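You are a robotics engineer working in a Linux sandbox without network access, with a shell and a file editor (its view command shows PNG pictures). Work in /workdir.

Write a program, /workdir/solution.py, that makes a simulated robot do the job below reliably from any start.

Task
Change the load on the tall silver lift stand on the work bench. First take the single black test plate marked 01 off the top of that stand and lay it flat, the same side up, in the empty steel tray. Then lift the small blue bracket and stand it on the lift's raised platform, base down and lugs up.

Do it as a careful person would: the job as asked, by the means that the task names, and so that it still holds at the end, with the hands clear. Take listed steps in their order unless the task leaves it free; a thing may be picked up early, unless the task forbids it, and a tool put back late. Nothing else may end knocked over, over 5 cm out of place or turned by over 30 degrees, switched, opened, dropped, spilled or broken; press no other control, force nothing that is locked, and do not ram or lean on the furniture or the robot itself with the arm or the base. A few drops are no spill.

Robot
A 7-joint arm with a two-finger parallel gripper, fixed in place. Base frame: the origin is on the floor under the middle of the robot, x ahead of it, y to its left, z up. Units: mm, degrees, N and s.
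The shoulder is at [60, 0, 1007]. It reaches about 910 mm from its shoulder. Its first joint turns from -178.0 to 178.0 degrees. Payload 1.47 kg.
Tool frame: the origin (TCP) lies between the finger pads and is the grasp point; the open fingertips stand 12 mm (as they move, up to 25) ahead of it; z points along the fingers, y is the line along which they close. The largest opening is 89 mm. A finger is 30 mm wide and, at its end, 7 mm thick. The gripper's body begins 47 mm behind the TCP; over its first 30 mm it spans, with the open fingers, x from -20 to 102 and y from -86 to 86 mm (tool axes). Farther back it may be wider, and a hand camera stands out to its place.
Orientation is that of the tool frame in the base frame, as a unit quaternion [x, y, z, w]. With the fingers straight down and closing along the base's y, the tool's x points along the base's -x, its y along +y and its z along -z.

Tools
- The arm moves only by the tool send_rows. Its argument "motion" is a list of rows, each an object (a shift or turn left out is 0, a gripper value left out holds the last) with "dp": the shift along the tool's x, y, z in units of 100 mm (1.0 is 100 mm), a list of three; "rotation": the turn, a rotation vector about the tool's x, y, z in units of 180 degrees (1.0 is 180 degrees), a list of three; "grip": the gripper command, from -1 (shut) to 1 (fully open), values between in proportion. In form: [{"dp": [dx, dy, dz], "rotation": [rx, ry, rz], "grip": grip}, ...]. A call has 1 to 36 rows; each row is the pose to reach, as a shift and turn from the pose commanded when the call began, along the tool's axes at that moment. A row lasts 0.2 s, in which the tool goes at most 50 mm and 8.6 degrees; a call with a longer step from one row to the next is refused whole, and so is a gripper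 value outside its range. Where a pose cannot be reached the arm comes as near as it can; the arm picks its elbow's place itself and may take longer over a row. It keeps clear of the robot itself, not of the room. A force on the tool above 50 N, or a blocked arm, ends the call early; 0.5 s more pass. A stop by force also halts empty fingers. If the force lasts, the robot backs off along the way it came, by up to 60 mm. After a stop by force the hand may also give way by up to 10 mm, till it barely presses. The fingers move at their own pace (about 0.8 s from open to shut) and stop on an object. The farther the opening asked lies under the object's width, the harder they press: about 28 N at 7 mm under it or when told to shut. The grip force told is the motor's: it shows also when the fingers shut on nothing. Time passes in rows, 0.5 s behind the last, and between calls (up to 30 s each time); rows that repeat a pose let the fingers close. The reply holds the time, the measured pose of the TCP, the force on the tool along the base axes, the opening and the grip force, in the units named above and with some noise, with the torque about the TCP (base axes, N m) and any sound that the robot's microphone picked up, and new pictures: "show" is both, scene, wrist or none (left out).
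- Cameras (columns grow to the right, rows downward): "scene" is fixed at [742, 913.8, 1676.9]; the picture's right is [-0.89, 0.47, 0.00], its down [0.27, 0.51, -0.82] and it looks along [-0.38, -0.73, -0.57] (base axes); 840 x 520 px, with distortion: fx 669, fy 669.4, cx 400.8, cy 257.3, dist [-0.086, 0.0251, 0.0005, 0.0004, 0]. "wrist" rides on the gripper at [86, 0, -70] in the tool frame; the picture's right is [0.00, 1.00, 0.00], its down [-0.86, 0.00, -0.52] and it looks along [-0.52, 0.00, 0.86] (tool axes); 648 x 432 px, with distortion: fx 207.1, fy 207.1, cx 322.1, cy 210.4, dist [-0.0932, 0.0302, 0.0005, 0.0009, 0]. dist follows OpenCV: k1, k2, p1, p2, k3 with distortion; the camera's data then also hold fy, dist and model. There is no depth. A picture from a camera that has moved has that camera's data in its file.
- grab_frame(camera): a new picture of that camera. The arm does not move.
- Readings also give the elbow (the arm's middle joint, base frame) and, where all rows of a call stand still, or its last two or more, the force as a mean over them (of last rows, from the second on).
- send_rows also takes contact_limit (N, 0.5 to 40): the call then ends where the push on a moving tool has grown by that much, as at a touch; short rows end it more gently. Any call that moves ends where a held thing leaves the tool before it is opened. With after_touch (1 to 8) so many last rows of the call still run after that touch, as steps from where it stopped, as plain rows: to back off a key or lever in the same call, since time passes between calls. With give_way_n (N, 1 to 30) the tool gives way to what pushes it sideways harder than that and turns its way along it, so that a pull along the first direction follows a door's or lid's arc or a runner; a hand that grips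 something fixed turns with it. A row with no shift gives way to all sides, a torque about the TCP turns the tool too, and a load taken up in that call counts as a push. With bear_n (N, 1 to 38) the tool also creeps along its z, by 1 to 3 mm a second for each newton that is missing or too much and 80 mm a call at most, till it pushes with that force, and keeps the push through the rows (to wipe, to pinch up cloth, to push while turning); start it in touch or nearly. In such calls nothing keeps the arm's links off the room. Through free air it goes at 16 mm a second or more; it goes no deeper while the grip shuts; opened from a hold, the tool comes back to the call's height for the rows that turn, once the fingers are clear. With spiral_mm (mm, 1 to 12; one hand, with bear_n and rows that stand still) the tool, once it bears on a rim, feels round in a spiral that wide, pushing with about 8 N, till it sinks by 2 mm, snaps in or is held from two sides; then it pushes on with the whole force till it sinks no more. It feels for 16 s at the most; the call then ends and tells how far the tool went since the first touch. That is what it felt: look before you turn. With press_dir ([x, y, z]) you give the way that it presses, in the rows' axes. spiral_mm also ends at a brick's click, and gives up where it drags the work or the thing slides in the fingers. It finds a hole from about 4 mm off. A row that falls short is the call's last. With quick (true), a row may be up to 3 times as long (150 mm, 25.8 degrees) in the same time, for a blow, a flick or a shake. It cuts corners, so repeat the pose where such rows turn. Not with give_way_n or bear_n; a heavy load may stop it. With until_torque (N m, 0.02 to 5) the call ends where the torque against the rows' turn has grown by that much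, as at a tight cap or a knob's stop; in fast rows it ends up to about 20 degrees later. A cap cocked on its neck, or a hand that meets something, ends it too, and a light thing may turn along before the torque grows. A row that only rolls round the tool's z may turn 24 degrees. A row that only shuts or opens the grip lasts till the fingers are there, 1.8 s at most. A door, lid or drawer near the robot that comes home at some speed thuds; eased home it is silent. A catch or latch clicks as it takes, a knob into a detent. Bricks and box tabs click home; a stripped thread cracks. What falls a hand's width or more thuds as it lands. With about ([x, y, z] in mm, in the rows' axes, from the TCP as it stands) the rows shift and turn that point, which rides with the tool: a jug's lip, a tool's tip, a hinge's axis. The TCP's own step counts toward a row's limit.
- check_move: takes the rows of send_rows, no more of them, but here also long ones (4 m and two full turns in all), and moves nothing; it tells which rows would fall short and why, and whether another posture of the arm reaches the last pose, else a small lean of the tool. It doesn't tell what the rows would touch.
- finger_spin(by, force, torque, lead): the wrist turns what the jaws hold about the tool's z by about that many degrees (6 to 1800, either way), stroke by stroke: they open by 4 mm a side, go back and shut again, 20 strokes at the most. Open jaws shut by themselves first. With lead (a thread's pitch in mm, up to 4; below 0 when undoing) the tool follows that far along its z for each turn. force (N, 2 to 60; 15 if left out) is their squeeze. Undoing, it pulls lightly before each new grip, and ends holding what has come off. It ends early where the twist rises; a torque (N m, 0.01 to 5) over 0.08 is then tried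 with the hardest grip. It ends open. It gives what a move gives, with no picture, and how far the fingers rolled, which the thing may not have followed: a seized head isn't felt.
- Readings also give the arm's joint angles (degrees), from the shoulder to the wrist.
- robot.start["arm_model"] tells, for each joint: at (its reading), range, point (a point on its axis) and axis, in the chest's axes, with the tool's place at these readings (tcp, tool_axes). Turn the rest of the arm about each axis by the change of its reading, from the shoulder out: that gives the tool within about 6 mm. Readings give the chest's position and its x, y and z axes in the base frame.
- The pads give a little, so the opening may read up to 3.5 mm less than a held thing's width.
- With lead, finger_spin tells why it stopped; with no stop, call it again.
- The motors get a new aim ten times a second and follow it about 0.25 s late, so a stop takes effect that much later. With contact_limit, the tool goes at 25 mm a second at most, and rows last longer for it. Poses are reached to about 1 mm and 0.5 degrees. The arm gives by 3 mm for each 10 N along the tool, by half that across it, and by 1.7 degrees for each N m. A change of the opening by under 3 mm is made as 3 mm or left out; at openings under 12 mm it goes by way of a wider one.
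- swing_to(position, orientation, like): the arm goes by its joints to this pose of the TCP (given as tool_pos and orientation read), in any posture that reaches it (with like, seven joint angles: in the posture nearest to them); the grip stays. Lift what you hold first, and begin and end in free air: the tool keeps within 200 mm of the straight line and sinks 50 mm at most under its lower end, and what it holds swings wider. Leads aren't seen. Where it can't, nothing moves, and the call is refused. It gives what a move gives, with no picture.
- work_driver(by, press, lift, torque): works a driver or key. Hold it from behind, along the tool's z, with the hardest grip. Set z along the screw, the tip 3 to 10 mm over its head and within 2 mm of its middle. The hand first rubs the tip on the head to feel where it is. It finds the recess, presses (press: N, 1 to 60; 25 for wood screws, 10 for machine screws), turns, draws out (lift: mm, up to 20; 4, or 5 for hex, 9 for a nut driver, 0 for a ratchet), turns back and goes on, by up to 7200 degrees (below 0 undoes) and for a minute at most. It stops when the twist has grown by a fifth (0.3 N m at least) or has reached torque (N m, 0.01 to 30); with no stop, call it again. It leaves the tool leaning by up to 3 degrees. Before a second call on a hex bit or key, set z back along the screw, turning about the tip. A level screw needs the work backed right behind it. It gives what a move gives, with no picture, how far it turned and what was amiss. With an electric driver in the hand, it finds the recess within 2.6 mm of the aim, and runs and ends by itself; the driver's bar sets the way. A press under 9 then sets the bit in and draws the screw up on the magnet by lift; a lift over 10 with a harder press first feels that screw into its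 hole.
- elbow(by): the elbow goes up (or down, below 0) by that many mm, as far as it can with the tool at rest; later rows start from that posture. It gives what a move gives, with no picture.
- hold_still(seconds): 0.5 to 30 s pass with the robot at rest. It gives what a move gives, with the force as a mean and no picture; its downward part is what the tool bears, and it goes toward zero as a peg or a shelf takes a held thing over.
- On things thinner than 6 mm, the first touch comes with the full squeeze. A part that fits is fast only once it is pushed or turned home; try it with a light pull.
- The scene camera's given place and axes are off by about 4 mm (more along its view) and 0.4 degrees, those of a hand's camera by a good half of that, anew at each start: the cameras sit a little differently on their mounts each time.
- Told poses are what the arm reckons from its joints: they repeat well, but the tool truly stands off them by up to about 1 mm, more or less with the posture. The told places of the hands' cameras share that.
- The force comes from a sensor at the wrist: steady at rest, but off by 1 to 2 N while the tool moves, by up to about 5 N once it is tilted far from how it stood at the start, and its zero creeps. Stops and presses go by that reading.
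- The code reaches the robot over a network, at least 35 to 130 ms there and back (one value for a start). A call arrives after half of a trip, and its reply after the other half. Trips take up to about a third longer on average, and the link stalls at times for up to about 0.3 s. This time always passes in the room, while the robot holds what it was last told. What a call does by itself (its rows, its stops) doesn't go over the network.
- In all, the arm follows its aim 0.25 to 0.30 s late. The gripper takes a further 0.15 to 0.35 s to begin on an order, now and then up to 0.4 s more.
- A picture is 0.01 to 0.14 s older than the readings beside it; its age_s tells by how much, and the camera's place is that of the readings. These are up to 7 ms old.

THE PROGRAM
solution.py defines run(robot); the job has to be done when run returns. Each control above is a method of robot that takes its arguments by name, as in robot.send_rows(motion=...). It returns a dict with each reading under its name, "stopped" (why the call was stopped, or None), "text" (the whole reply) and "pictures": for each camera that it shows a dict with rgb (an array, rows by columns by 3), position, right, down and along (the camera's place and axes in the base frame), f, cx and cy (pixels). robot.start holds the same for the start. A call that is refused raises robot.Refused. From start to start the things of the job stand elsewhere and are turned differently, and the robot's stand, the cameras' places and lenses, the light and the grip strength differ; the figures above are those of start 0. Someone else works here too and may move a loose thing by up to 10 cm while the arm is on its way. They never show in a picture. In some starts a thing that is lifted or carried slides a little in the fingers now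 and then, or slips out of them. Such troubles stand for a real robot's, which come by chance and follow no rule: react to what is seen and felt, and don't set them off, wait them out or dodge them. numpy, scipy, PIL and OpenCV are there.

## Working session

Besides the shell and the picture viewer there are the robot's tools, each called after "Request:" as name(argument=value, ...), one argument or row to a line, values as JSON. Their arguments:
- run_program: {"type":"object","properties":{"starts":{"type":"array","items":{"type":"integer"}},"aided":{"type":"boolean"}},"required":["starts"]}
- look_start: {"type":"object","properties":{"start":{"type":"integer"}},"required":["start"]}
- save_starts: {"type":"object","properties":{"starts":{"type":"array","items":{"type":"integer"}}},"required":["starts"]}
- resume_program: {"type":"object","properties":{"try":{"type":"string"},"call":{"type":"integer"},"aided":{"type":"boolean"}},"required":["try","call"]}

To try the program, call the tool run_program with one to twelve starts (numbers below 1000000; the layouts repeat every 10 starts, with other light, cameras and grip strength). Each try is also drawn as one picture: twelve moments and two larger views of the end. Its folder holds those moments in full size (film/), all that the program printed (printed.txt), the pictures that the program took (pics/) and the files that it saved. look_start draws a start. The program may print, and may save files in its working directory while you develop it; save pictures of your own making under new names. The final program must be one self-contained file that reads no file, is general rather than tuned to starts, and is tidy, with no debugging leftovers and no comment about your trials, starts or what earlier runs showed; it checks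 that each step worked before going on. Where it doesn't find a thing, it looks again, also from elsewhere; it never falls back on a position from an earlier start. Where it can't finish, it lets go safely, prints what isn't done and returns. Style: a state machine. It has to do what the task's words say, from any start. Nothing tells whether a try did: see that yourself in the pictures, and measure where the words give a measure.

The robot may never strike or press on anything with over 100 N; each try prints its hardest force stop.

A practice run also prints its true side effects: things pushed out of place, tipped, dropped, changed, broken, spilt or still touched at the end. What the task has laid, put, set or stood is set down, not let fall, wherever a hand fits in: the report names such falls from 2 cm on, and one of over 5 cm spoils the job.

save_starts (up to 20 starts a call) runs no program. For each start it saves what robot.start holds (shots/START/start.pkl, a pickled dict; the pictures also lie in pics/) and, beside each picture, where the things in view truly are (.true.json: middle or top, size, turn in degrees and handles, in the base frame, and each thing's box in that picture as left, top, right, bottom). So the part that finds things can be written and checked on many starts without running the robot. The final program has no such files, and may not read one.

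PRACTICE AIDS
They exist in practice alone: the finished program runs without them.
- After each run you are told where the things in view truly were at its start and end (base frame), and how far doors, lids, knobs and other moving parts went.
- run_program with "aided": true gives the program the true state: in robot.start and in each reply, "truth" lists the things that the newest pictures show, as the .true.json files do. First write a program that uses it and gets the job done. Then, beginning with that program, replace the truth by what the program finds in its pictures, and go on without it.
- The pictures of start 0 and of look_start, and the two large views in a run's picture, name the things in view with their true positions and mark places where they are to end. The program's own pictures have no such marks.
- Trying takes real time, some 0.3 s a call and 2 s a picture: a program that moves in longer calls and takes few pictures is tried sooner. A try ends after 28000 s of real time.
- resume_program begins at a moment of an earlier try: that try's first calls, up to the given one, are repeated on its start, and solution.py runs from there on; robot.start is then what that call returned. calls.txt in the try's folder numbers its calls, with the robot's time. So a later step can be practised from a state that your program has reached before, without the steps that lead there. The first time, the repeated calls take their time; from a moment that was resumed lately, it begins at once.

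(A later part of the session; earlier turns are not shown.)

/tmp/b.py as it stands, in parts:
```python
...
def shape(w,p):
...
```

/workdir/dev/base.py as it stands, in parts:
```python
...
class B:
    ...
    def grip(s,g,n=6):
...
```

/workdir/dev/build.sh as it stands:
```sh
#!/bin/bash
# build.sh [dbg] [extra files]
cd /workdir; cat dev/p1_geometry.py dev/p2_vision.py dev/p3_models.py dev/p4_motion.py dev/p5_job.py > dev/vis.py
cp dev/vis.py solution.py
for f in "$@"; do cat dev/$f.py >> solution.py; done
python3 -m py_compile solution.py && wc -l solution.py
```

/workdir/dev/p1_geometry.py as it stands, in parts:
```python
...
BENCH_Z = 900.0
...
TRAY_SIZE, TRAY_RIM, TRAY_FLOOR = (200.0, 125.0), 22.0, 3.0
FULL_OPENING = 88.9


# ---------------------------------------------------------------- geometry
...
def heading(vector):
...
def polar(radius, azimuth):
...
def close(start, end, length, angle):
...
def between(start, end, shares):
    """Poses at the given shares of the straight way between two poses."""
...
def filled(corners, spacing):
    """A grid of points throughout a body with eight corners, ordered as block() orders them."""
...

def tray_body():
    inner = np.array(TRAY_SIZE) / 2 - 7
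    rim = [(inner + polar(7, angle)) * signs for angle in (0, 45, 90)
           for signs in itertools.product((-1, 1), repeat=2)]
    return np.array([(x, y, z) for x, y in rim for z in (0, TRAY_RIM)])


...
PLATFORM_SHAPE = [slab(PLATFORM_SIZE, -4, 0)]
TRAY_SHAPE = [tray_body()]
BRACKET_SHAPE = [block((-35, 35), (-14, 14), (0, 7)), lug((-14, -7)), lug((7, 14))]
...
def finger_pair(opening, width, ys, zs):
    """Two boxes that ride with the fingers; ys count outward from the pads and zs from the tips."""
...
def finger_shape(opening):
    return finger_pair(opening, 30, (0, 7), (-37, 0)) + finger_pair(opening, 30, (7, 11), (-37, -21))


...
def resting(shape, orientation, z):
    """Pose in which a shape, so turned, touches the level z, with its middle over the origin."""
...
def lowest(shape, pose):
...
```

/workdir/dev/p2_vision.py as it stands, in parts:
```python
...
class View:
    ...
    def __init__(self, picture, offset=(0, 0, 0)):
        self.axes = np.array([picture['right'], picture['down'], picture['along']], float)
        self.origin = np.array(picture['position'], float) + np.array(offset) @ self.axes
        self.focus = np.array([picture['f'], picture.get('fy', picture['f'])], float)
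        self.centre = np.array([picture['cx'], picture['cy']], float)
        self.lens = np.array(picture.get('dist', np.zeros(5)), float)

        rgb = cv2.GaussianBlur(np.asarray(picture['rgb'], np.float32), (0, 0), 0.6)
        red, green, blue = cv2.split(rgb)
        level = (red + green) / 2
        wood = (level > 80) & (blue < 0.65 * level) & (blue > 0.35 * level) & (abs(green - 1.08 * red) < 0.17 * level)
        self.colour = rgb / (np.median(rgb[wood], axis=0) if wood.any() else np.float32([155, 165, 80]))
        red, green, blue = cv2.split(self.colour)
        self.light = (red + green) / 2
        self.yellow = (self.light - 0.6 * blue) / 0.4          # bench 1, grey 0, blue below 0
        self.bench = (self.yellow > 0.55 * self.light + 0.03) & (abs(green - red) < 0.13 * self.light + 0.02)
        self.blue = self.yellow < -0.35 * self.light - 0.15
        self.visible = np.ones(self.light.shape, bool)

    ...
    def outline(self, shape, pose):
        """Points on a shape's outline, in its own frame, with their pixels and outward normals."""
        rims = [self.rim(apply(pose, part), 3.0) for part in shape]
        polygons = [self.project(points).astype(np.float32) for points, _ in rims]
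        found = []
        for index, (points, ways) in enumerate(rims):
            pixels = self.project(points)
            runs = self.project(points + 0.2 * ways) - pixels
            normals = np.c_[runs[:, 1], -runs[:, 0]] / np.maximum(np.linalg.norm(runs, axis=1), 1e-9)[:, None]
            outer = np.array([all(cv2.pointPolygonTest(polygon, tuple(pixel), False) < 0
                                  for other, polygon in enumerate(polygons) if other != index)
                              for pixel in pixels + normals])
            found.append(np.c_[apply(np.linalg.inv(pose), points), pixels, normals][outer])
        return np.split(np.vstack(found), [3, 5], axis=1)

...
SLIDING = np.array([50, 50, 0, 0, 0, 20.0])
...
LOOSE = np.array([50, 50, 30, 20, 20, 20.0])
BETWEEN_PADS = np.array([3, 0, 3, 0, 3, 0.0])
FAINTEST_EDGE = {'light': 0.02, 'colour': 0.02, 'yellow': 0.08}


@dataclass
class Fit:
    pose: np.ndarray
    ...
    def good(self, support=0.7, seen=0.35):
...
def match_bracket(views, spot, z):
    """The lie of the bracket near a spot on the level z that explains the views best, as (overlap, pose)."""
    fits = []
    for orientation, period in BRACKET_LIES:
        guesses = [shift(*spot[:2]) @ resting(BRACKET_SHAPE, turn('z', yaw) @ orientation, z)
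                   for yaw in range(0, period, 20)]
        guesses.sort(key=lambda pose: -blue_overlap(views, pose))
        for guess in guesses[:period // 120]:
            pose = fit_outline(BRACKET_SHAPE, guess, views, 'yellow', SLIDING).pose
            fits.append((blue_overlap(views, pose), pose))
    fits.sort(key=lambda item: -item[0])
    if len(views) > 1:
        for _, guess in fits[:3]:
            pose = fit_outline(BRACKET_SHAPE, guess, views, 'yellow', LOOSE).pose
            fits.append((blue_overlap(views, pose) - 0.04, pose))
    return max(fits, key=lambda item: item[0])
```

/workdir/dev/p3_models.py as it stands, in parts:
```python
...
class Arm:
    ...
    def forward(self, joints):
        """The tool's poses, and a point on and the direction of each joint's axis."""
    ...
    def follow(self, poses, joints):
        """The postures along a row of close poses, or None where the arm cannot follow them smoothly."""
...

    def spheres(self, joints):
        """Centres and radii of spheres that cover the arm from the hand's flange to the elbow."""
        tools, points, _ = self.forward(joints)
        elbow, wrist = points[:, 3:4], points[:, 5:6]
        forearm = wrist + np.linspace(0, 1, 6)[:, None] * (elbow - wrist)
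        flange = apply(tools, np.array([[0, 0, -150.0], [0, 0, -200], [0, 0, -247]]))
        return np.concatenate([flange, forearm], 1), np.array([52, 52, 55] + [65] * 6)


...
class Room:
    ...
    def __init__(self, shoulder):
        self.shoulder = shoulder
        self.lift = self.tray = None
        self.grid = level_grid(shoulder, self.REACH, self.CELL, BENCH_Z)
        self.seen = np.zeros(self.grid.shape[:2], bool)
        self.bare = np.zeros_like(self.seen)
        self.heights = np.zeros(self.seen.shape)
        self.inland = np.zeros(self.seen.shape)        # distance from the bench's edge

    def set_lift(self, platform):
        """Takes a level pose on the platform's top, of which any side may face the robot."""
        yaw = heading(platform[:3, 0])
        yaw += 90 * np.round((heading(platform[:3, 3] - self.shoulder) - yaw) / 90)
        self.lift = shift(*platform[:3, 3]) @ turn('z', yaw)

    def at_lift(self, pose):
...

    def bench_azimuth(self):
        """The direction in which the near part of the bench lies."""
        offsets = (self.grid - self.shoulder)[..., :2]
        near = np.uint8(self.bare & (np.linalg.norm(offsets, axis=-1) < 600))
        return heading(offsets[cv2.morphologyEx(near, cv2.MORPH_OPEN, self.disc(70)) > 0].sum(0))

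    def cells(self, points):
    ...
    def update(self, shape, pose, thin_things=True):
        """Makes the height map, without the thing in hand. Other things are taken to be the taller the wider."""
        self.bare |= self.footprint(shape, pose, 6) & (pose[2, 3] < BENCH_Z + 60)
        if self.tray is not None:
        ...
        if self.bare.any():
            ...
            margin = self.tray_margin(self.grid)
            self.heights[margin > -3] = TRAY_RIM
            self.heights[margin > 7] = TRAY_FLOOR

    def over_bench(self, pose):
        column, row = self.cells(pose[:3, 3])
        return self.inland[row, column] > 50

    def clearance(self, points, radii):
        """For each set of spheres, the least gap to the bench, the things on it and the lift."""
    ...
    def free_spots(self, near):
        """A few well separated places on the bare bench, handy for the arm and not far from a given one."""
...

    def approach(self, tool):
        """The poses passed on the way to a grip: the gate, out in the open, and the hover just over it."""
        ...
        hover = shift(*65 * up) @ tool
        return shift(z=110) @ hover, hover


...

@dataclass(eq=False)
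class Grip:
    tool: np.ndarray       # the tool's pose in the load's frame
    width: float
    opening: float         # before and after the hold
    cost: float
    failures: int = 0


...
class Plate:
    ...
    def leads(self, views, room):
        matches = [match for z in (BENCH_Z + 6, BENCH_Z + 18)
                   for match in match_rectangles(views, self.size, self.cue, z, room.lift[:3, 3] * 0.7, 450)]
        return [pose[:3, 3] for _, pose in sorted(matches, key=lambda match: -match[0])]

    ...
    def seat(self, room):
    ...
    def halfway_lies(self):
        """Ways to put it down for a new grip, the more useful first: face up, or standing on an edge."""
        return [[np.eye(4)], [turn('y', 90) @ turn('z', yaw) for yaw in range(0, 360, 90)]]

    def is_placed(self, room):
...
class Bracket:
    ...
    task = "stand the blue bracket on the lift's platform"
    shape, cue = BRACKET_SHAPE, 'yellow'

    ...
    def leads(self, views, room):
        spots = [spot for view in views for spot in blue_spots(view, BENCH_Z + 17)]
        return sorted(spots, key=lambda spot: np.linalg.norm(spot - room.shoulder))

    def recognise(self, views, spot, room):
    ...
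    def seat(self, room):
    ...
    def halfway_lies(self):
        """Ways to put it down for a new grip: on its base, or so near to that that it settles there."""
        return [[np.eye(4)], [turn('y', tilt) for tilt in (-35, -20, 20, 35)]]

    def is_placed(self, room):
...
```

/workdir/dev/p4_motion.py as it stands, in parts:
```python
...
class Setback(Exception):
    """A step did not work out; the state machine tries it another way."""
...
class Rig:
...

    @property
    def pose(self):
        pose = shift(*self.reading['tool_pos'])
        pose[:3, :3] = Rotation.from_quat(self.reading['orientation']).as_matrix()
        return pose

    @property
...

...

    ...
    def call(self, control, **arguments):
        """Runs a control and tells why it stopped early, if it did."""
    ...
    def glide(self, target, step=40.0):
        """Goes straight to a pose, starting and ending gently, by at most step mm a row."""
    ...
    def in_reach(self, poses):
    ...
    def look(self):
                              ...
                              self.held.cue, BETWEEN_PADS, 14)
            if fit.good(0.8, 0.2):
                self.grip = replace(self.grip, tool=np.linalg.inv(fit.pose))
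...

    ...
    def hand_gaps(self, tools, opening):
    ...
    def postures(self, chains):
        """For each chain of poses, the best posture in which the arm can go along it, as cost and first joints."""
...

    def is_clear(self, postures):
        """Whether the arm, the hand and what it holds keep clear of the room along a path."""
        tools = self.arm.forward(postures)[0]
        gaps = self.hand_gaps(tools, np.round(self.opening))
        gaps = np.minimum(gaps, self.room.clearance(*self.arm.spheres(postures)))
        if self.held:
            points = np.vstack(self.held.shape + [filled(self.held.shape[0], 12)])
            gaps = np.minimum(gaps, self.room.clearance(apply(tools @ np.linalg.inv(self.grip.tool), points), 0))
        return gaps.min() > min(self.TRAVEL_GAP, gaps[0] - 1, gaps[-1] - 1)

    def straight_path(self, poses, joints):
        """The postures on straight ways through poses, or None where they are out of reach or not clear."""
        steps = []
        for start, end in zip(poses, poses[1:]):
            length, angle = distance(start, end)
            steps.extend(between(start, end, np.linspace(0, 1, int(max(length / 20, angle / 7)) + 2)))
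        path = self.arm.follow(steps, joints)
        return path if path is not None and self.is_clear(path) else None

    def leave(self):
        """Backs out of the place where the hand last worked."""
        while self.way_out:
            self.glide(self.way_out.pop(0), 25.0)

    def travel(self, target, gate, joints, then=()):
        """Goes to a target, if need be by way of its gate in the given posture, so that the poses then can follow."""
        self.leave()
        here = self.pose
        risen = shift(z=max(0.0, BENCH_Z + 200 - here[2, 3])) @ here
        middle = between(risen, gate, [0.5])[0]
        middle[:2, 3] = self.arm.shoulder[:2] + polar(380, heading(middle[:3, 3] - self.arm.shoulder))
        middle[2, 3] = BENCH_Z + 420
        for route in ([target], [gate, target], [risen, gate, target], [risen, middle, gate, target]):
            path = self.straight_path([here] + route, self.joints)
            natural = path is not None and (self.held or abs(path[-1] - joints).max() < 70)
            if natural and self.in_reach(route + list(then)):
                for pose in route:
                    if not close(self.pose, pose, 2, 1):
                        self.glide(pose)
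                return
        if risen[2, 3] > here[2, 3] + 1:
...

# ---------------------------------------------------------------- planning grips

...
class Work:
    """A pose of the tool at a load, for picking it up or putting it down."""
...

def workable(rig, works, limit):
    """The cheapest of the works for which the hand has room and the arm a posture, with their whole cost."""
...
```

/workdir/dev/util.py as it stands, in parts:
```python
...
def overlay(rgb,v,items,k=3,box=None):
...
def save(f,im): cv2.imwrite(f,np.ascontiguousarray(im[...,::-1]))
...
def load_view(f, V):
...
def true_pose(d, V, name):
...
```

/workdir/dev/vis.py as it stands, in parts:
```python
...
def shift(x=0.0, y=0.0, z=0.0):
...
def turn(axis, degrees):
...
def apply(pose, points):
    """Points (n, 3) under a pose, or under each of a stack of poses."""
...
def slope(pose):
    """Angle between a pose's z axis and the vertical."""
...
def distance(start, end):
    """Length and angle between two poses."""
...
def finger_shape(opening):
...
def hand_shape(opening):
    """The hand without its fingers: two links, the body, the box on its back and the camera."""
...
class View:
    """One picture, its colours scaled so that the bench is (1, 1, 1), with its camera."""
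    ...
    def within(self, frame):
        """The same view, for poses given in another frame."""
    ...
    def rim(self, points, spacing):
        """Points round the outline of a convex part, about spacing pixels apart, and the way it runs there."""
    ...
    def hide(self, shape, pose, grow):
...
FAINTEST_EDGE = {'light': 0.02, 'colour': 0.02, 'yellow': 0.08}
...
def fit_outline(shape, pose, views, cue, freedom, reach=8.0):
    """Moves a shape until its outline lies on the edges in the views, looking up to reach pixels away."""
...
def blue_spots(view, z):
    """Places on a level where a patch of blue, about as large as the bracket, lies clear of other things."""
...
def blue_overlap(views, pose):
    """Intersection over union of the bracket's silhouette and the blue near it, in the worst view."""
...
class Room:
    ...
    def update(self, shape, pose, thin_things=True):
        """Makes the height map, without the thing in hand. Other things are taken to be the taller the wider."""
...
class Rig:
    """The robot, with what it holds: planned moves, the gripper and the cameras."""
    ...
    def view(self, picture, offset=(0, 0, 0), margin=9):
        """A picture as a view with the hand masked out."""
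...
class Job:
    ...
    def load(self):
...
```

View /tmp/a.png

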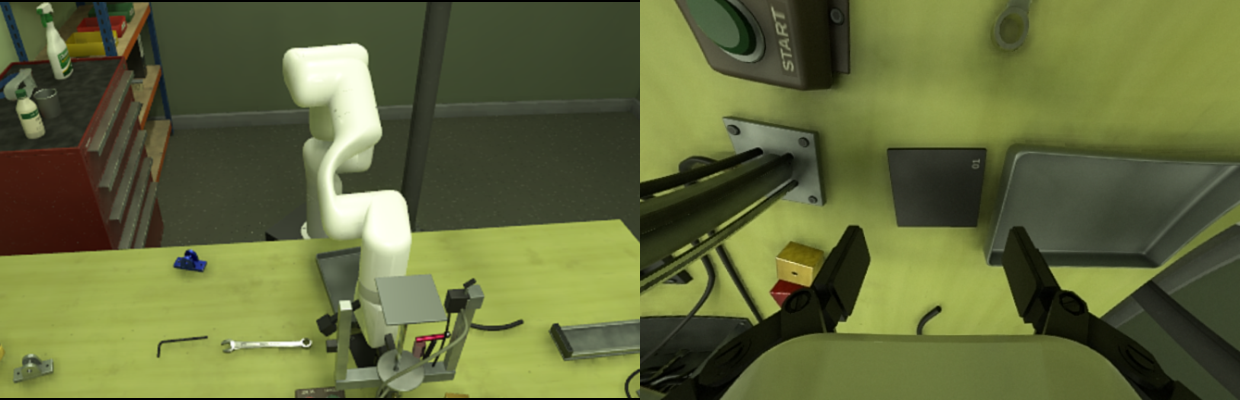

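```bash
cd /workdir && dev/build.sh >/dev/null && cat > /tmp/t2.py <<'EOF'
import sys; sys.path.insert(0,'/workdir/dev'); from util import *; import vis as V
ims=[]
def show(f,shape,pose,cue,freedom,reach,held=False):
    d=pickle.load(open(f,'rb'))
    v=V.View(d['pic'], np.median(d['offsets'],axis=0)); v.hide(V.finger_shape(d['opening'])+V.hand_shape(d['opening'])[:3], d['tool'], 3)
    if held:
        fit=V.fit_outline(shape,np.linalg.inv(d['grip0']),[v.within(d['tool'])],cue,V.BETWEEN_PADS,14); P=d['tool']@fit.pose; P0=d['tool']@np.linalg.inv(d['grip0'])
    else:
        if d['held']: v.hide(V.PLATE_SHAPE if 'plate' in d['held'] else V.BRACKET_SHAPE, d['held_pose'], 5)
        P0=d[pose]; fit=V.fit_outline(shape,P0,[v],cue,freedom,reach); P=fit.pose
    print(f,fit.support,fit.seen,V.slope(P))
    rgb=np.array(d['pic']['rgb']).copy(); rgb[~v.visible]=rgb[~v.visible]//2+np.array([60,0,0],np.uint8)
    ims.append(overlay(rgb,v,[(shape,P0,(255,255,0)),(shape,P,(255,0,255))],k=1))
show('runs/011_start2/v_033.pkl',V.TRAY_SHAPE,'tray','yellow',V.SLIDING,12)
show('runs/011_start2/v_047.pkl',V.TRAY_SHAPE,'tray','yellow',V.SLIDING,12)
show('runs/011_start2/v_017.pkl',V.PLATE_SHAPE,None,'colour',None,0,True)
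show('runs/011_start7/v_031.pkl',V.PLATE_SHAPE,None,'colour',None,0,True)
show('runs/011_start7/v_042.pkl',V.BRACKET_SHAPE,None,'yellow',None,0,True)
show('runs/011_start2/v_052.pkl',V.BRACKET_SHAPE,None,'yellow',None,0,True)
save('/tmp/a.png',np.vstack([np.hstack(ims[i:i+2]) for i in (0,2,4)]))
EOF
python3 /tmp/t2.py
```

```text
runs/011_start2/v_033.pkl 0.6164383561643836 0.6930379746835443 2.699869328381916e-06
runs/011_start2/v_047.pkl 0.4834123222748815 0.6719745222929936 3.7215130446689415e-06
runs/011_start2/v_017.pkl 0.7763157894736842 0.8172043010752689 84.70852000418245
runs/011_start7/v_031.pkl 0.5797101449275363 0.7379679144385026 3.1516993119171524
runs/011_start7/v_042.pkl 0.9583333333333334 0.46153846153846156 0.35246797789224027
runs/011_start2/v_052.pkl 0.94 0.43859649122807015 2.716424669606814
```

View /tmp/a.png

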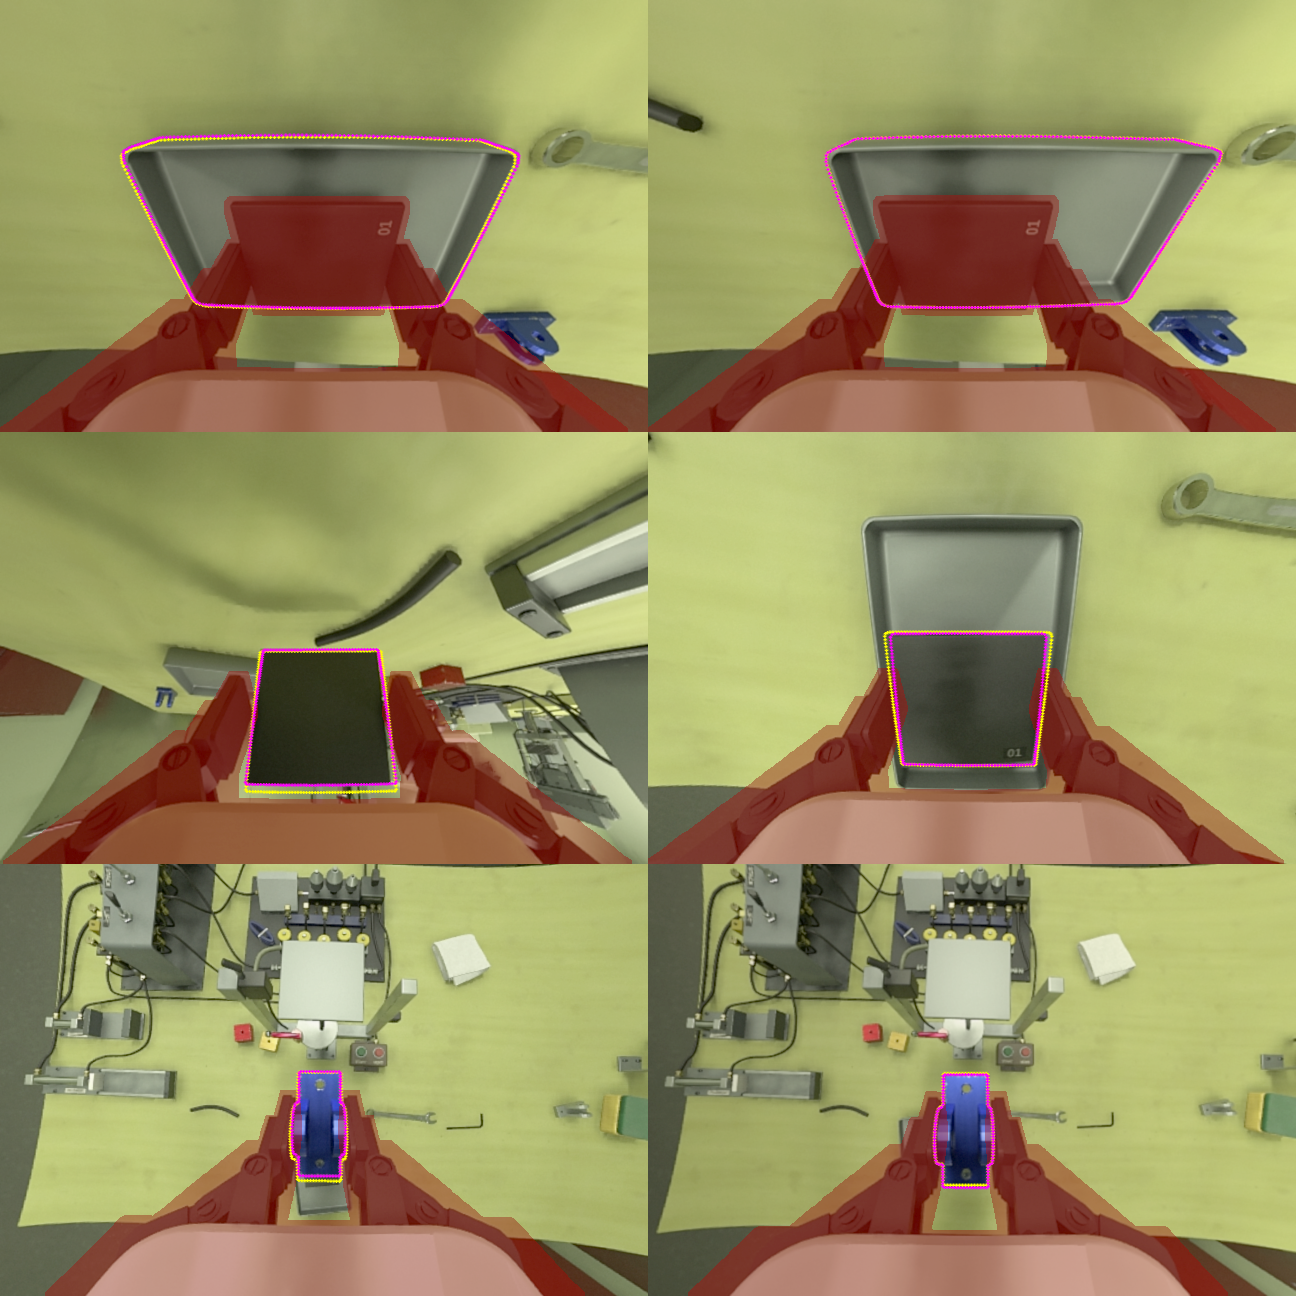

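```bash
cd /workdir && cat > /tmp/t3.py <<'EOF'
import sys; sys.path.insert(0,'/workdir/dev'); from util import *; import vis as V
body=V.TRAY_SHAPE; rim=[body[0].copy()]; rim[0][rim[0][:,2]==0,2]=19
rows=[]
for f in sorted(glob.glob('runs/01[01]_start*/v_*.pkl')):
    d,v=load_view(f,V)
    if 'parts tray' not in d['truth']: continue
    T=true_pose(d,V,'tray'); G=T@V.shift(3,-2,0)@V.turn('z',1)
    out=[]
    for s in (body,rim):
        fit=V.fit_outline(s,G,[v],'yellow',V.SLIDING,12); out+=[fit.support,fit.seen,np.linalg.norm((fit.pose-T)[:2,3])]
    if out[1]>0.15: rows.append(out+[np.linalg.norm(v.origin-T[:3,3])])
r=np.array(rows); print(len(r))
for lo,hi in ((0,170),(170,260),(260,400),(400,2000)):
    m=(r[:,6]>lo)&(r[:,6]<=hi)
    print(lo,hi,m.sum(),'body sup',np.percentile(r[m,0],[0,10,50]),'err',np.percentile(r[m,2],[50,90,100]),'| rim',np.percentile(r[m,3],[0,10,50]),'err',np.percentile(r[m,5],[50,90,100]))
print('bracket on platform')
for f in sorted(glob.glob('runs/01[01]_start*/v_*.pkl')):
    d,v=load_view(f,V)
    if 'small blue bracket' not in d['truth'] or d['held']: continue
    T=true_pose(d,V,'bracket')
    if T[2,3]<1200: continue
    G=T@V.shift(1.5,-1,0)
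    o=[]
    for cue in ('yellow','colour'):
        fit=V.fit_outline(V.BRACKET_SHAPE,G,[v],cue,V.SLIDING,8); o+=[fit.support,np.linalg.norm((fit.pose-T)[:2,3]),V.blue_overlap([v],fit.pose)]
    print(f[5:],d['state'][-1],np.round(o,2))
EOF
python3 /tmp/t3.py
```

```text
186
0 170 10 body sup [0.49 0.6  1.  ] err [1.01 2.41 3.91] | rim [0.55 0.78 1.  ] err [1.15 2.49 3.91]
170 260 53 body sup [0.34 0.63 0.88] err [0.99 3.27 4.53] | rim [0.5  0.87 1.  ] err [0.86 2.26 6.59]
260 400 28 body sup [0.13 0.38 0.69] err [1.92 3.54 9.94] | rim [0.32 0.56 0.73] err [2.03 4.6  5.08]
400 2000 95 body sup [0.07 0.63 1.  ] err [3.43 7.14 9.39] | rim [0.48 0.67 1.  ] err [ 3.11  3.92 11.86]
bracket on platform
010_start0/v_011.pkl check [0.77 1.01 0.94 0.88 1.54 0.95]
010_start0/v_012.pkl check [0.65 0.45 0.81 0.89 0.44 0.81]
010_start0/v_013.pkl review [ 0.9  11.67  0.83  1.    1.25  0.89]
010_start0/v_014.pkl review [0.68 9.34 0.85 1.   0.54 0.93]
010_start0/v_015.pkl inspect [0.79 0.73 0.77 0.86 1.09 0.77]
010_start0/v_016.pkl inspect [0.7  0.79 0.93 0.87 1.14 0.95]
010_start4/v_011.pkl check [0.85 0.74 0.94 0.91 1.14 0.95]
010_start4/v_012.pkl check [0.76 1.65 0.72 0.84 3.53 0.72]
010_start4/v_013.pkl review [0.66 7.17 0.83 0.87 4.49 0.89]
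010_start4/v_014.pkl review [0.48 1.71 0.9  0.85 1.05 0.9 ]
010_start4/v_015.pkl inspect [0.79 1.51 0.77 0.9  1.37 0.77]
010_start4/v_016.pkl inspect [0.8  7.9  0.82 0.89 0.76 0.93]
010_start5/v_011.pkl check [0.8  0.7  0.94 0.9  1.63 0.93]
010_start5/v_012.pkl check [0.75 1.81 0.71 0.82 3.67 0.7 ]
010_start5/v_013.pkl review [0.62 5.88 0.8  0.98 2.71 0.85]
010_start5/v_014.pkl review [0.49 3.52 0.87 0.93 3.25 0.89]
010_start5/v_015.pkl inspect [0.74 0.71 0.82 0.94 1.16 0.81]
010_start5/v_016.pkl inspect [0.76 6.81 0.81 0.9  6.27 0.83]
010_start6/v_016.pkl check [0.87 0.91 0.94 0.94 0.94 0.95]
010_start6/v_017.pkl check [0.85 1.73 0.7  0.92 4.62 0.68]
010_start6/v_018.pkl review [0.48 2.47 0.86 0.95 1.63 0.88]
010_start6/v_019.pkl review [0.61 2.66 0.87 0.98 0.5  0.91]
011_start2/v_053.pkl check [0.84 1.   0.93 0.97 1.03 0.95]
011_start2/v_054.pkl check [0.78 2.2  0.75 0.94 0.98 0.75]
011_start2/v_055.pkl review [0.38 3.47 0.86 0.95 2.05 0.87]
011_start2/v_056.pkl review [0.47 1.82 0.88 0.93 0.91 0.92]
011_start2/v_057.pkl inspect [0.85 0.45 0.94 0.93 0.44 0.94]
011_start2/v_058.pkl inspect [0.69 0.95 0.82 0.94 0.39 0.83]
011_start7/v_043.pkl check [0.93 1.45 0.95 0.95 1.59 0.94]
011_start7/v_044.pkl check [0.91 3.78 0.75 0.85 5.03 0.74]
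011_start7/v_045.pkl review [0.48 9.05 0.87 0.86 5.65 0.92]
011_start7/v_046.pkl review [0.61 2.41 0.85 0.98 4.42 0.9 ]
011_start7/v_047.pkl inspect [0.91 1.52 0.94 0.95 1.48 0.94]
011_start7/v_048.pkl inspect [0.93 4.05 0.75 0.92 4.98 0.75]
011_start8/v_011.pkl check [0.85 1.21 0.93 0.96 1.4  0.94]
011_start8/v_012.pkl check [0.84 2.42 0.83 0.97 2.15 0.83]
011_start8/v_013.pkl review [ 0.95 14.74  0.81  1.    4.28  0.88]
011_start8/v_014.pkl review [ 0.83 15.25  0.84  1.    5.58  0.94]
011_start8/v_015.pkl inspect [0.85 2.47 0.76 0.96 2.59 0.76]
011_start8/v_016.pkl inspect [0.79 9.69 0.81 0.9  1.65 0.93]
011_start9/v_014.pkl check [0.89 0.8  0.95 0.74 0.31 0.97]
011_start9/v_015.pkl check [0.94 2.07 0.73 0.86 3.98 0.72]
011_start9/v_016.pkl review [0.73 8.84 0.81 0.95 3.75 0.91]
011_start9/v_017.pkl review [0.63 1.52 0.89 0.93 2.29 0.91]
011_start9/v_018.pkl inspect [0.93 1.17 0.95 0.92 1.13 0.94]
011_start9/v_019.pkl inspect [0.94 3.65 0.81 0.87 2.9  0.81]
```

```bash
cd /workdir && cat > /tmp/t4.py <<'EOF'
import sys; sys.path.insert(0,'/workdir/dev'); from util import *; import vis as V
for s in range(20):
    st=pickle.load(open(f'shots/{s}/start.pkl','rb'))
    class R: start=st; Refused=Exception
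    rig=V.Rig(R()); tr={}
    for f in glob.glob(f'shots/{s}/**/*.true.json',recursive=True):
        j=json.load(open(f)); 
        for t in (j if isinstance(j,list) else j.get('things',[])): tr[t['name']]=t
    b=tr.get('small blue bracket',{}).get('centre')
    print(s,b,{k:[np.round(p[:2]).astype(int).tolist() for p in V.blue_spots(rig.view(p),917)] for k,p in st['pictures'].items()})
EOF
python3 /tmp/t4.py
```

```text
0 [533.0, 88.0, 919.0] {'scene': [[534, 90]], 'wrist': [[523, 85]]}
1 [332.0, 133.0, 919.0] {'scene': [[642, 728], [340, 129]], 'wrist': [[329, 131], [638, 737]]}
2 [407.0, 91.0, 919.0] {'scene': [[696, 730], [409, 92]], 'wrist': [[403, 87]]}
3 [394.0, 180.0, 919.0] {'scene': [[384, 184]], 'wrist': [[388, 179]]}
4 [573.0, -15.0, 919.0] {'scene': [[643, 808], [581, -8]], 'wrist': []}
5 [532.0, 77.0, 919.0] {'scene': [[530, 62]], 'wrist': [[519, 77]]}
6 [245.0, 234.0, 919.0] {'scene': [[255, 233], [609, 763]], 'wrist': [[242, 233]]}
7 [472.0, -52.0, 919.0] {'scene': [[469, -57]], 'wrist': [[467, -49]]}
8 [321.0, 270.0, 919.0] {'scene': [[317, 277]], 'wrist': [[317, 272]]}
9 [354.0, 35.0, 919.0] {'scene': [[647, 734], [362, 31]], 'wrist': [[350, 31]]}
10 [533.0, 88.0, 919.0] {'scene': [[786, 772], [543, 86]], 'wrist': [[519, 89]]}
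11 [332.0, 133.0, 919.0] {'scene': [[650, 715], [766, 652], [343, 130]], 'wrist': [[324, 128]]}
12 [407.0, 91.0, 919.0] {'scene': [[424, 87], [606, 756]], 'wrist': [[404, 96]]}
13 [394.0, 180.0, 919.0] {'scene': [[396, 178]], 'wrist': [[387, 174]]}
14 [573.0, -15.0, 919.0] {'scene': [[23, -588], [575, -9], [750, 747], [652, 789]], 'wrist': [[565, -15]]}
15 [532.0, 77.0, 919.0] {'scene': [[542, 72]], 'wrist': [[521, 77]]}
16 [245.0, 234.0, 919.0] {'scene': [[247, 240]], 'wrist': [[238, 233]]}
17 [472.0, -52.0, 919.0] {'scene': [[460, -45], [556, 801]], 'wrist': [[465, -49]]}
18 [321.0, 270.0, 919.0] {'scene': [[-49, -417], [809, 746], [311, 275], [688, 793], [684, 838]], 'wrist': [[319, 266]]}
19 [354.0, 35.0, 919.0] {'scene': [[355, 36]], 'wrist': [[349, 38]]}
```

```bash
cd /workdir && cat > /tmp/t3.py <<'EOF'
import sys; sys.path.insert(0,'/workdir/dev'); from util import *; import vis as V
V.FAINTEST_EDGE.update(w1=0.08,w2=0.1)
res={}
for f in sorted(glob.glob('runs/01[01]_start*/v_*.pkl')):
    d,v=load_view(f,V)
    if 'small blue bracket' not in d['truth'] or d['held']: continue
    t=d['truth']['small blue bracket']
    if t['tilt']>2: continue
    T=true_pose(d,V,'bracket')
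    dist=np.linalg.norm(v.origin-T[:3,3])
    if dist>420: continue
    v.w1=v.yellow+v.light; v.w2=v.yellow+2*v.light
    for cue in ('yellow','colour','w1','w2'):
        for g in (V.shift(3,-2,0)@V.turn('z',4),V.shift(-2,3,0)@V.turn('z',-4)):
            fit=V.fit_outline(V.BRACKET_SHAPE,T@g,[v],cue,V.SLIDING,12)
            if fit.seen>0.8: res.setdefault(('platform' if T[2,3]>1200 else 'bench','near' if dist<190 else 'far',cue),[]).append([fit.support,*V.distance(T,fit.pose)])
for k in sorted(res):
    r=np.array(res[k]); print(k,len(r),'sup',np.percentile(r[:,0],[0,10,50]),'err',np.percentile(r[:,1],[50,90,100]),'ang',np.percentile(r[:,2],[50,90,100]))
EOF
python3 /tmp/t3.py
```

```text
Traceback (most recent call last):
  File "/tmp/t3.py", line 15, in <module>
    fit=V.fit_outline(V.BRACKET_SHAPE,T@g,[v],cue,V.SLIDING,12)
  File "/workdir/dev/vis.py", line 315, in fit_outline
    offsets, strength = view.edges(pixels, normals, span, cue)
                        ~~~~~~~~~~^^^^^^^^^^^^^^^^^^^^^^^^^^^^
  File "/workdir/dev/vis.py", line 266, in edges
    values = np.mean([self.sample(getattr(self, cue), lines + k * along) for k in (-2, 0, 2)], axis=0)
                      ~~~~~~~~~~~^^^^^^^^^^^^^^^^^^^^^^^^^^^^^^^^^^^^^^^
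  File "/workdir/dev/vis.py", line 221, in sample
    return cv2.remap(image.astype(np.float32, copy=False), pixels.astype(np.float32), None, cv2.INTER_LINEAR)
           ~~~~~~~~~^^^^^^^^^^^^^^^^^^^^^^^^^^^^^^^^^^^^^^^^^^^^^^^^^^^^^^^^^^^^^^^^^^^^^^^^^^^^^^^^^^^^^^^^^
cv2.error: OpenCV(4.12.0) /io/opencv/modules/imgproc/src/imgwarp.cpp:1703: error: (-215:Assertion failed) !_map1.empty() in function 'remap'
```

```bash
cd /workdir && python3 - <<'EOF'
import re
p='dev/p2_vision.py'; s=open(p).read()
s=s.replace("""            found.append(np.c_[apply(np.linalg.inv(pose), points), pixels, normals][outer])
""","""            found.append(np.c_[apply(np.linalg.inv(pose), points), pixels, normals][outer if outer.any() else [0]])
""")
open(p,'w').write(s)
EOF
dev/build.sh; python3 /tmp/t3.py
```

```text
1438 solution.py
('bench', 'far', 'colour') 80 sup [0.74 0.85 0.97] err [0.98 2.43 3.12] ang [0.36 0.99 1.48]
('bench', 'far', 'w1') 80 sup [0.71 0.91 0.96] err [0.92 1.84 2.47] ang [0.35 0.63 0.74]
('bench', 'far', 'w2') 80 sup [0.85 0.94 0.97] err [0.86 1.78 2.39] ang [0.26 0.54 0.74]
('bench', 'far', 'yellow') 80 sup [0.65 0.72 0.95] err [1.13 2.57 3.11] ang [0.41 0.83 1.69]
('platform', 'far', 'colour') 60 sup [0.79 0.82 0.92] err [2.01 5.66 8.82] ang [0.64 1.49 2.94]
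('platform', 'far', 'w1') 60 sup [0.77 0.82 0.95] err [1.42 3.9  7.83] ang [0.34 1.51 1.72]
('platform', 'far', 'w2') 60 sup [0.8  0.84 0.94] err [1.27 3.7  5.63] ang [0.34 0.94 1.91]
('platform', 'far', 'yellow') 60 sup [0.46 0.59 0.79] err [ 2.31  9.73 13.37] ang [ 0.49  9.37 11.79]
('platform', 'near', 'colour') 16 sup [0.81 0.88 0.91] err [1.39 1.59 1.61] ang [0.52 0.77 0.8 ]
('platform', 'near', 'w1') 16 sup [0.94 0.95 0.96] err [0.75 1.26 1.28] ang [0.21 0.66 0.8 ]
('platform', 'near', 'w2') 16 sup [0.89 0.91 0.96] err [0.63 1.38 1.5 ] ang [0.23 0.39 0.49]
('platform', 'near', 'yellow') 16 sup [0.73 0.78 0.86] err [0.93 1.3  1.42] ang [0.74 1.51 1.69]
```

```bash
cd /workdir && mkdir -p dev/old && cp dev/p[1-5]_*.py dev/old/ && python3 - <<'EOF'
def edit(p, pairs):
    s=open(p).read()
    for a,b in pairs:
        assert s.count(a)==1,(p,s.count(a),a)
        s=s.replace(a,b)
    open(p,'w').write(s)

edit('dev/p1_geometry.py',[
("""def tray_body():
    inner = np.array(TRAY_SIZE) / 2 - 7
    rim = [(inner + polar(7, angle)) * signs for angle in (0, 45, 90)
           for signs in itertools.product((-1, 1), repeat=2)]
    return np.array([(x, y, z) for x, y in rim for z in (0, TRAY_RIM)])
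""",'''def tray_rim():
    """Only the rim gives the tray a dependable outline, since its outer walls mirror the bench."""
    inner = np.array(TRAY_SIZE) / 2 - 7
    rim = [(inner + polar(7, angle)) * signs for angle in (0, 45, 90)
           for signs in itertools.product((-1, 1), repeat=2)]
    return np.array([(x, y, z) for x, y in rim for z in (TRAY_RIM - 3, TRAY_RIM)])
'''),
("TRAY_SHAPE = [tray_body()]","TRAY_SHAPE = [tray_rim()]"),
("finger_pair(opening, 30, (7, 11), (-37, -21))","finger_pair(opening, 20, (7, 12), (-37, -9))"),
])

edit('dev/p2_vision.py',[
("""        self.bench = (self.yellow >""","""        self.warmth = self.yellow + 2 * self.light             # lowest for what is dark blue
        self.bench = (self.yellow >"""),
("'yellow': 0.08}","'yellow': 0.08, 'warmth': 0.1}"),
("guess, views, 'yellow', SLIDING)","guess, views, 'warmth', SLIDING)"),
("guess, views, 'yellow', LOOSE)","guess, views, 'warmth', LOOSE)"),
])

edit('dev/p3_models.py',[
('''    def spheres(self, joints):''','''    def raised(self, joints):
        """A posture with the same wrist, but with the elbow up and the hand drawn in and high."""
        wrist = self.forward(joints[None])[1][0, 5]
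        return np.r_[heading(wrist - self.shoulder), -25, 0, 90, joints[4:]]

    def spheres(self, joints):'''),
("""        self.lift = self.tray = None
""","""        self.lift = self.tray = None
        self.mishaps = []                              # poses of the tool where picking or putting went wrong
"""),
("""            self.heights[margin > -3] = TRAY_RIM
            self.heights[margin > 7] = TRAY_FLOOR
""","""            self.heights[margin > -4] = TRAY_RIM
            self.heights[margin > 6] = TRAY_FLOOR
"""),
("""    def over_bench(self, pose):
        column, row = self.cells(pose[:3, 3])
        return self.inland[row, column] > 50
""","""    def over_bench(self, poses):
        column, row = self.cells(poses[..., :3, 3]).T
        return bool(np.all(self.inland[row, column] > 30))

    def mishaps_at(self, tool):
        return sum(np.linalg.norm((tool - other)[:3, 3]) < 25 and abs(tool[:3, 1] @ other[:3, 1]) > 0.9
                   for other in self.mishaps)
"""),
('''    def approach(self, tool):''','''    def gate_over(self, pose):
        """A pose over a low one that is high enough to travel from, and out from under the lift."""
        gate = shift(z=max(0.0, TRAVEL_Z - pose[2, 3])) @ pose
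        if self.lift is not None and pose[2, 3] < TRAVEL_Z - 20:
            away = (pose - self.lift)[:2, 3]
            gate[:2, 3] += away * max(0.0, 210 / np.linalg.norm(away) - 1)
        return gate

    def approach(self, tool):'''),
("        return shift(z=110) @ hover, hover\n","        return self.gate_over(hover), hover\n"),
("""@dataclass(eq=False)
class Grip:""","""@dataclass
class Grip:"""),
("""    cost: float
    failures: int = 0
""","""    cost: float
"""),
('''        """Ways to put it down for a new grip, the more useful first: face up, or standing on an edge."""
        return [[np.eye(4)], [turn('y', 90) @ turn('z', yaw) for yaw in range(0, 360, 90)]]
''','''        """Ways to put it down for a new grip: face up, or else on an edge, leaning so as to settle face up."""
        return [[resting(self.shape, np.eye(4), 0)],
                [shift(x=35) @ resting(self.shape, turn('y', 76) @ turn('z', yaw), 0) for yaw in range(0, 360, 90)]]
'''),
("shape, cue = BRACKET_SHAPE, 'yellow'","shape, cue = BRACKET_SHAPE, 'warmth'"),
("""        return sorted(spots, key=lambda spot: np.linalg.norm(spot - room.shoulder))
""","""        return sorted((spot for spot in spots if np.linalg.norm(spot - room.middle) < 500),
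                      key=lambda spot: np.linalg.norm(spot - room.middle))
"""),
("        return [[np.eye(4)], [turn('y', tilt) for tilt in (-35, -20, 20, 35)]]",
 "        return [[np.eye(4)], [resting(self.shape, turn('y', tilt), 0) for tilt in (-35, -20, 20, 35)]]"),
("z, room.lift[:3, 3] * 0.7, 450)]","z, room.middle, 450)]"),
("""    def set_lift(self, platform):""",'''    @property
    def middle(self):
        """The middle of the part of the bench that the arm works on."""
        return np.r_[self.shoulder[:2] + polar(400, self.facing), BENCH_Z]

    def set_lift(self, platform):'''),
("""        yaw = heading(platform[:3, 0])
        yaw += 90 * np.round((heading(platform[:3, 3] - self.shoulder) - yaw) / 90)
        self.lift = shift(*platform[:3, 3]) @ turn('z', yaw)
""","""        self.facing, yaw = heading(platform[:3, 3] - self.shoulder), heading(platform[:3, 0])
        self.lift = shift(*platform[:3, 3]) @ turn('z', yaw + 90 * np.round((self.facing - yaw) / 90))
"""),
("""        self.shoulder = shoulder
""","""        self.shoulder = shoulder
        self.facing = 0.0                              # the direction in which the work lies
"""),
('''    def bench_azimuth(self):
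        """The direction in which the near part of the bench lies."""''','''    def face_bench(self):
        """Takes the work to lie toward the near part of the bench."""'''),
("        return heading(offsets[cv2","        self.facing = heading(offsets[cv2"),
])
edit('dev/p1_geometry.py',[("FULL_OPENING = 88.9\n","FULL_OPENING = 88.9\nTRAVEL_Z = BENCH_Z + 200\n")])
EOF
python3 - <<'EOF'
p='/workdir/dev/p4_motion.py'; s=open(p).read()
a=s.index("    def is_clear(self, postures):"); b=s.index("# ---------------------------------------------------------------- planning grips")
s=s[:a]+'''    def is_clear(self, postures):
        """Whether the arm, the hand and what it holds keep clear of the room along a path."""
        tools = self.arm.forward(postures)[0]
        gaps = self.hand_gaps(tools, np.round(self.opening))
        gaps = np.minimum(gaps, self.room.clearance(*self.arm.spheres(postures)))
        if self.held:
            points = np.vstack(self.held.shape + [filled(self.held.shape[0], 12)])
            gaps = np.minimum(gaps, self.room.clearance(apply(tools @ np.linalg.inv(self.grip.tool), points), 0))
        return gaps.min() > min(self.TRAVEL_GAP, gaps[0] - 1, gaps[-1] - 1)

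    def straight_path(self, poses):
        """The postures on straight ways from here through poses, or None where they are out of reach or not clear."""
        steps = []
        for start, end in zip([self.pose, *poses], poses):
            length, angle = distance(start, end)
            steps.extend(between(start, end, np.linspace(0, 1, int(max(length / 20, angle / 7)) + 2)))
        path = self.arm.follow(steps, self.joints)
        return path if path is not None and self.is_clear(path) else None

    def leave(self):
        """Backs out of the place where the hand last worked."""
        while self.way_out:
            self.glide(self.way_out.pop(0), 25.0)

    def rise(self):
        """Goes up to where it can travel, if the way there is clear."""
        risen = self.room.gate_over(self.pose)
        if not close(self.pose, risen, 2, 1) and self.straight_path([risen]) is not None and self.in_reach([risen]):
            self.glide(risen)

    def travel(self, target, gate, joints, then=()):
        """Goes to a target, if need be by way of its gate in the given posture, so that the poses then can follow."""
        self.leave()
        risen = self.room.gate_over(self.pose)
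        middle = between(risen, gate, [0.5])[0]
        middle[:3, 3] = *self.arm.shoulder[:2] + polar(380, heading(middle[:3, 3] - self.arm.shoulder)), BENCH_Z + 420
        for route in ([target], [gate, target], [risen, target], [risen, gate, target], [risen, middle, gate, target]):
            path = self.straight_path(route)
            natural = path is not None and (self.held or abs(path[-1] - joints).max() < 70)
            if natural and self.in_reach([*route, *then]):
                break
        else:
            self.rise()
            self.swing(joints)
            route = [target]
            if not self.in_reach([target, *then]):
                raise Setback('the arm cannot get there')
        for pose in route:
            if not close(self.pose, pose, 2, 1):
                self.glide(pose)

    def swing(self, joints):
        """Changes posture by the joints, directly or by way of raised postures; a load is kept over the bench."""
        first, last = self.arm.raised(self.joints), self.arm.raised(joints)
        paths = []
        for stops in ([], [last], [first], [first, last]):
            corners = [self.joints, *stops, joints]
            legs = [np.linspace(start, end, 8 * int(abs(end - start).max() / 50 + 1) + 1)[1:]
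                    for start, end in zip(corners, corners[1:])]
            paths.append(np.vstack([self.joints, *legs]))
        paths = [path for path in paths if self.is_clear(path)]
        if not paths:
            raise Setback('there is no clear way there')
        path = min(paths, key=lambda path: bool(self.held) and not self.room.over_bench(self.arm.forward(path)[0]))
        for like, pose in zip(path[8::8], self.arm.forward(path[8::8])[0]):
            self.call('swing_to', position=pose[:3, 3].tolist(), like=like.tolist(),
                      orientation=Rotation.from_matrix(pose[:3, :3]).as_quat().tolist())
            if not close(self.pose, pose, 8, 4) or abs(self.joints - like).max() > 40:
                raise Setback('a swing fell short')

    def visit(self, poses, costs):
        """Goes to the cheapest of some poses in free air that it can get to, and tells which, or None."""
        chains = np.array([(self.room.gate_over(pose), pose) for pose in poses])
        strain, joints = self.postures(chains)
        costs = np.where(self.hand_gaps(chains, FULL_OPENING).min(1) > 25, strain + costs, np.inf)
        for index in [index for index in np.argsort(costs)[:4] if np.isfinite(costs[index])]:
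            try:
                self.travel(chains[index, 1], chains[index, 0], joints[index])
                return index
            except Dropped:
                raise
            except Setback:
                continue
        return None


'''+s[b:]
a=s.index("def workable(rig, works, limit):")
s=s[:a]+'''def has_room(rig, work):
    """Whether the hand fits at a work, with the fingers open and shut, and on its way there."""
    if (rig.room.clearance(apply(work.tool, np.vstack(finger_shape(work.grip.width))), 0) < 0.2
            or rig.hand_gaps(work.tool, work.grip.opening) < 0.2):
        return False
    gate, hover = rig.room.approach(work.tool)
    return rig.hand_gaps(between(hover, gate, [0, 0.33, 0.66, 1]), work.grip.opening).min() > 2


def workable(rig, works, limit):
    """The cheapest of the works for which the hand has room and the arm a posture, with their whole cost."""
    works = [replace(work, cost=work.cost + 2 * rig.room.mishaps_at(work.tool))
             for work in works if work.tool[2, 2] < 0.3 and abs(work.tool[2, 1]) < 0.6]
    works.sort(key=lambda work: work.cost)
    found = []
    for first in range(0, len(works), 60):
        batch = [work for work in works[first:first + 60] if has_room(rig, work)]
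        if batch:
            costs, joints = rig.postures(np.array([(*rig.room.approach(work.tool), work.tool) for work in batch]))
            found += [replace(work, cost=work.cost + cost, joints=posture)
                      for work, cost, posture in zip(batch, costs, joints) if np.isfinite(cost)]
        if len(found) >= limit:
            break
    return sorted(found, key=lambda work: work.cost)[:limit]


def touchdown(load, goal, grip):
    """The tool's pose at which the load, or the fingertips that reach past it, come down at a goal."""
    tool = goal @ grip.tool
    return shift(z=max(0.0, lowest(load.shape, goal) - lowest(finger_shape(grip.width), tool)) + 0.5) @ tool


def destinations(rig, load):
    """Lists of (pose, cost) where the load may be put: where it belongs, then places for a new grip."""
    spots = rig.room.free_spots(np.r_[load.seat(rig.room)[:2, 3], BENCH_Z])
    return [load.goals(rig.room)] + [
        [(shift(*spot) @ turn('z', yaw) @ lie, 0.3 * rank + abs(lie[0, 2]))
         for rank, spot in enumerate(spots) for lie in lies
         for yaw in heading(spot - rig.arm.shoulder) + np.arange(0, 360, 45)] for lies in load.halfway_lies()]


def placings(load, goals, grip, cost=0.0):
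    """The works that put the load, so gripped, at the goals, with the fingers closing along a level line."""
    return [Work(touchdown(load, goal, grip), grip, cost + extra, goal)
            for goal, extra in goals if abs((goal @ grip.tool)[2, 1]) < 0.1]


def plan_pick(rig, load):
    """The best grip on the load with which it can also be put where it belongs, or else a step nearer to that."""
    for thin_things in (True, False):
        rig.room.update(load.shape, load.pose, thin_things)
        picks = workable(rig, [Work(load.pose @ grip.tool, grip, grip.cost) for grip in load.grips], 80)
        if picks and load.is_placed(rig.room):
            return picks[0]
        for goals in destinations(rig, load):
            places = workable(rig, [work for pick in picks for work in placings(load, goals, pick.grip, pick.cost)], 25)
            pairs = [(place.cost + abs(place.joints - pick.joints).max() / 120, pick)
                     for place in places for pick in picks if pick.grip is place.grip]
            if pairs:
                return min(pairs, key=lambda pair: pair[0])[1]
    raise Setback(f'there is no way to grip {load.name}')


def plan_place(rig, load, aside):
    """Where to put the held load, as (work, whether that is where it belongs); with aside, somewhere else."""
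    rig.room.update(load.shape, load.pose)
    for stage, goals in list(enumerate(destinations(rig, load)))[aside:]:
        places = workable(rig, placings(load, goals, rig.grip), 25)
        if places:
            return places[0], stage == 0
    raise Setback(f'there is no way to put {load.name} down')


'''
s=s.replace("if fit.good(0.8, 0.2):","if fit.good(0.55, 0.2):")
open(p,'w').write(s)
EOF
```

```text
(no output)
```

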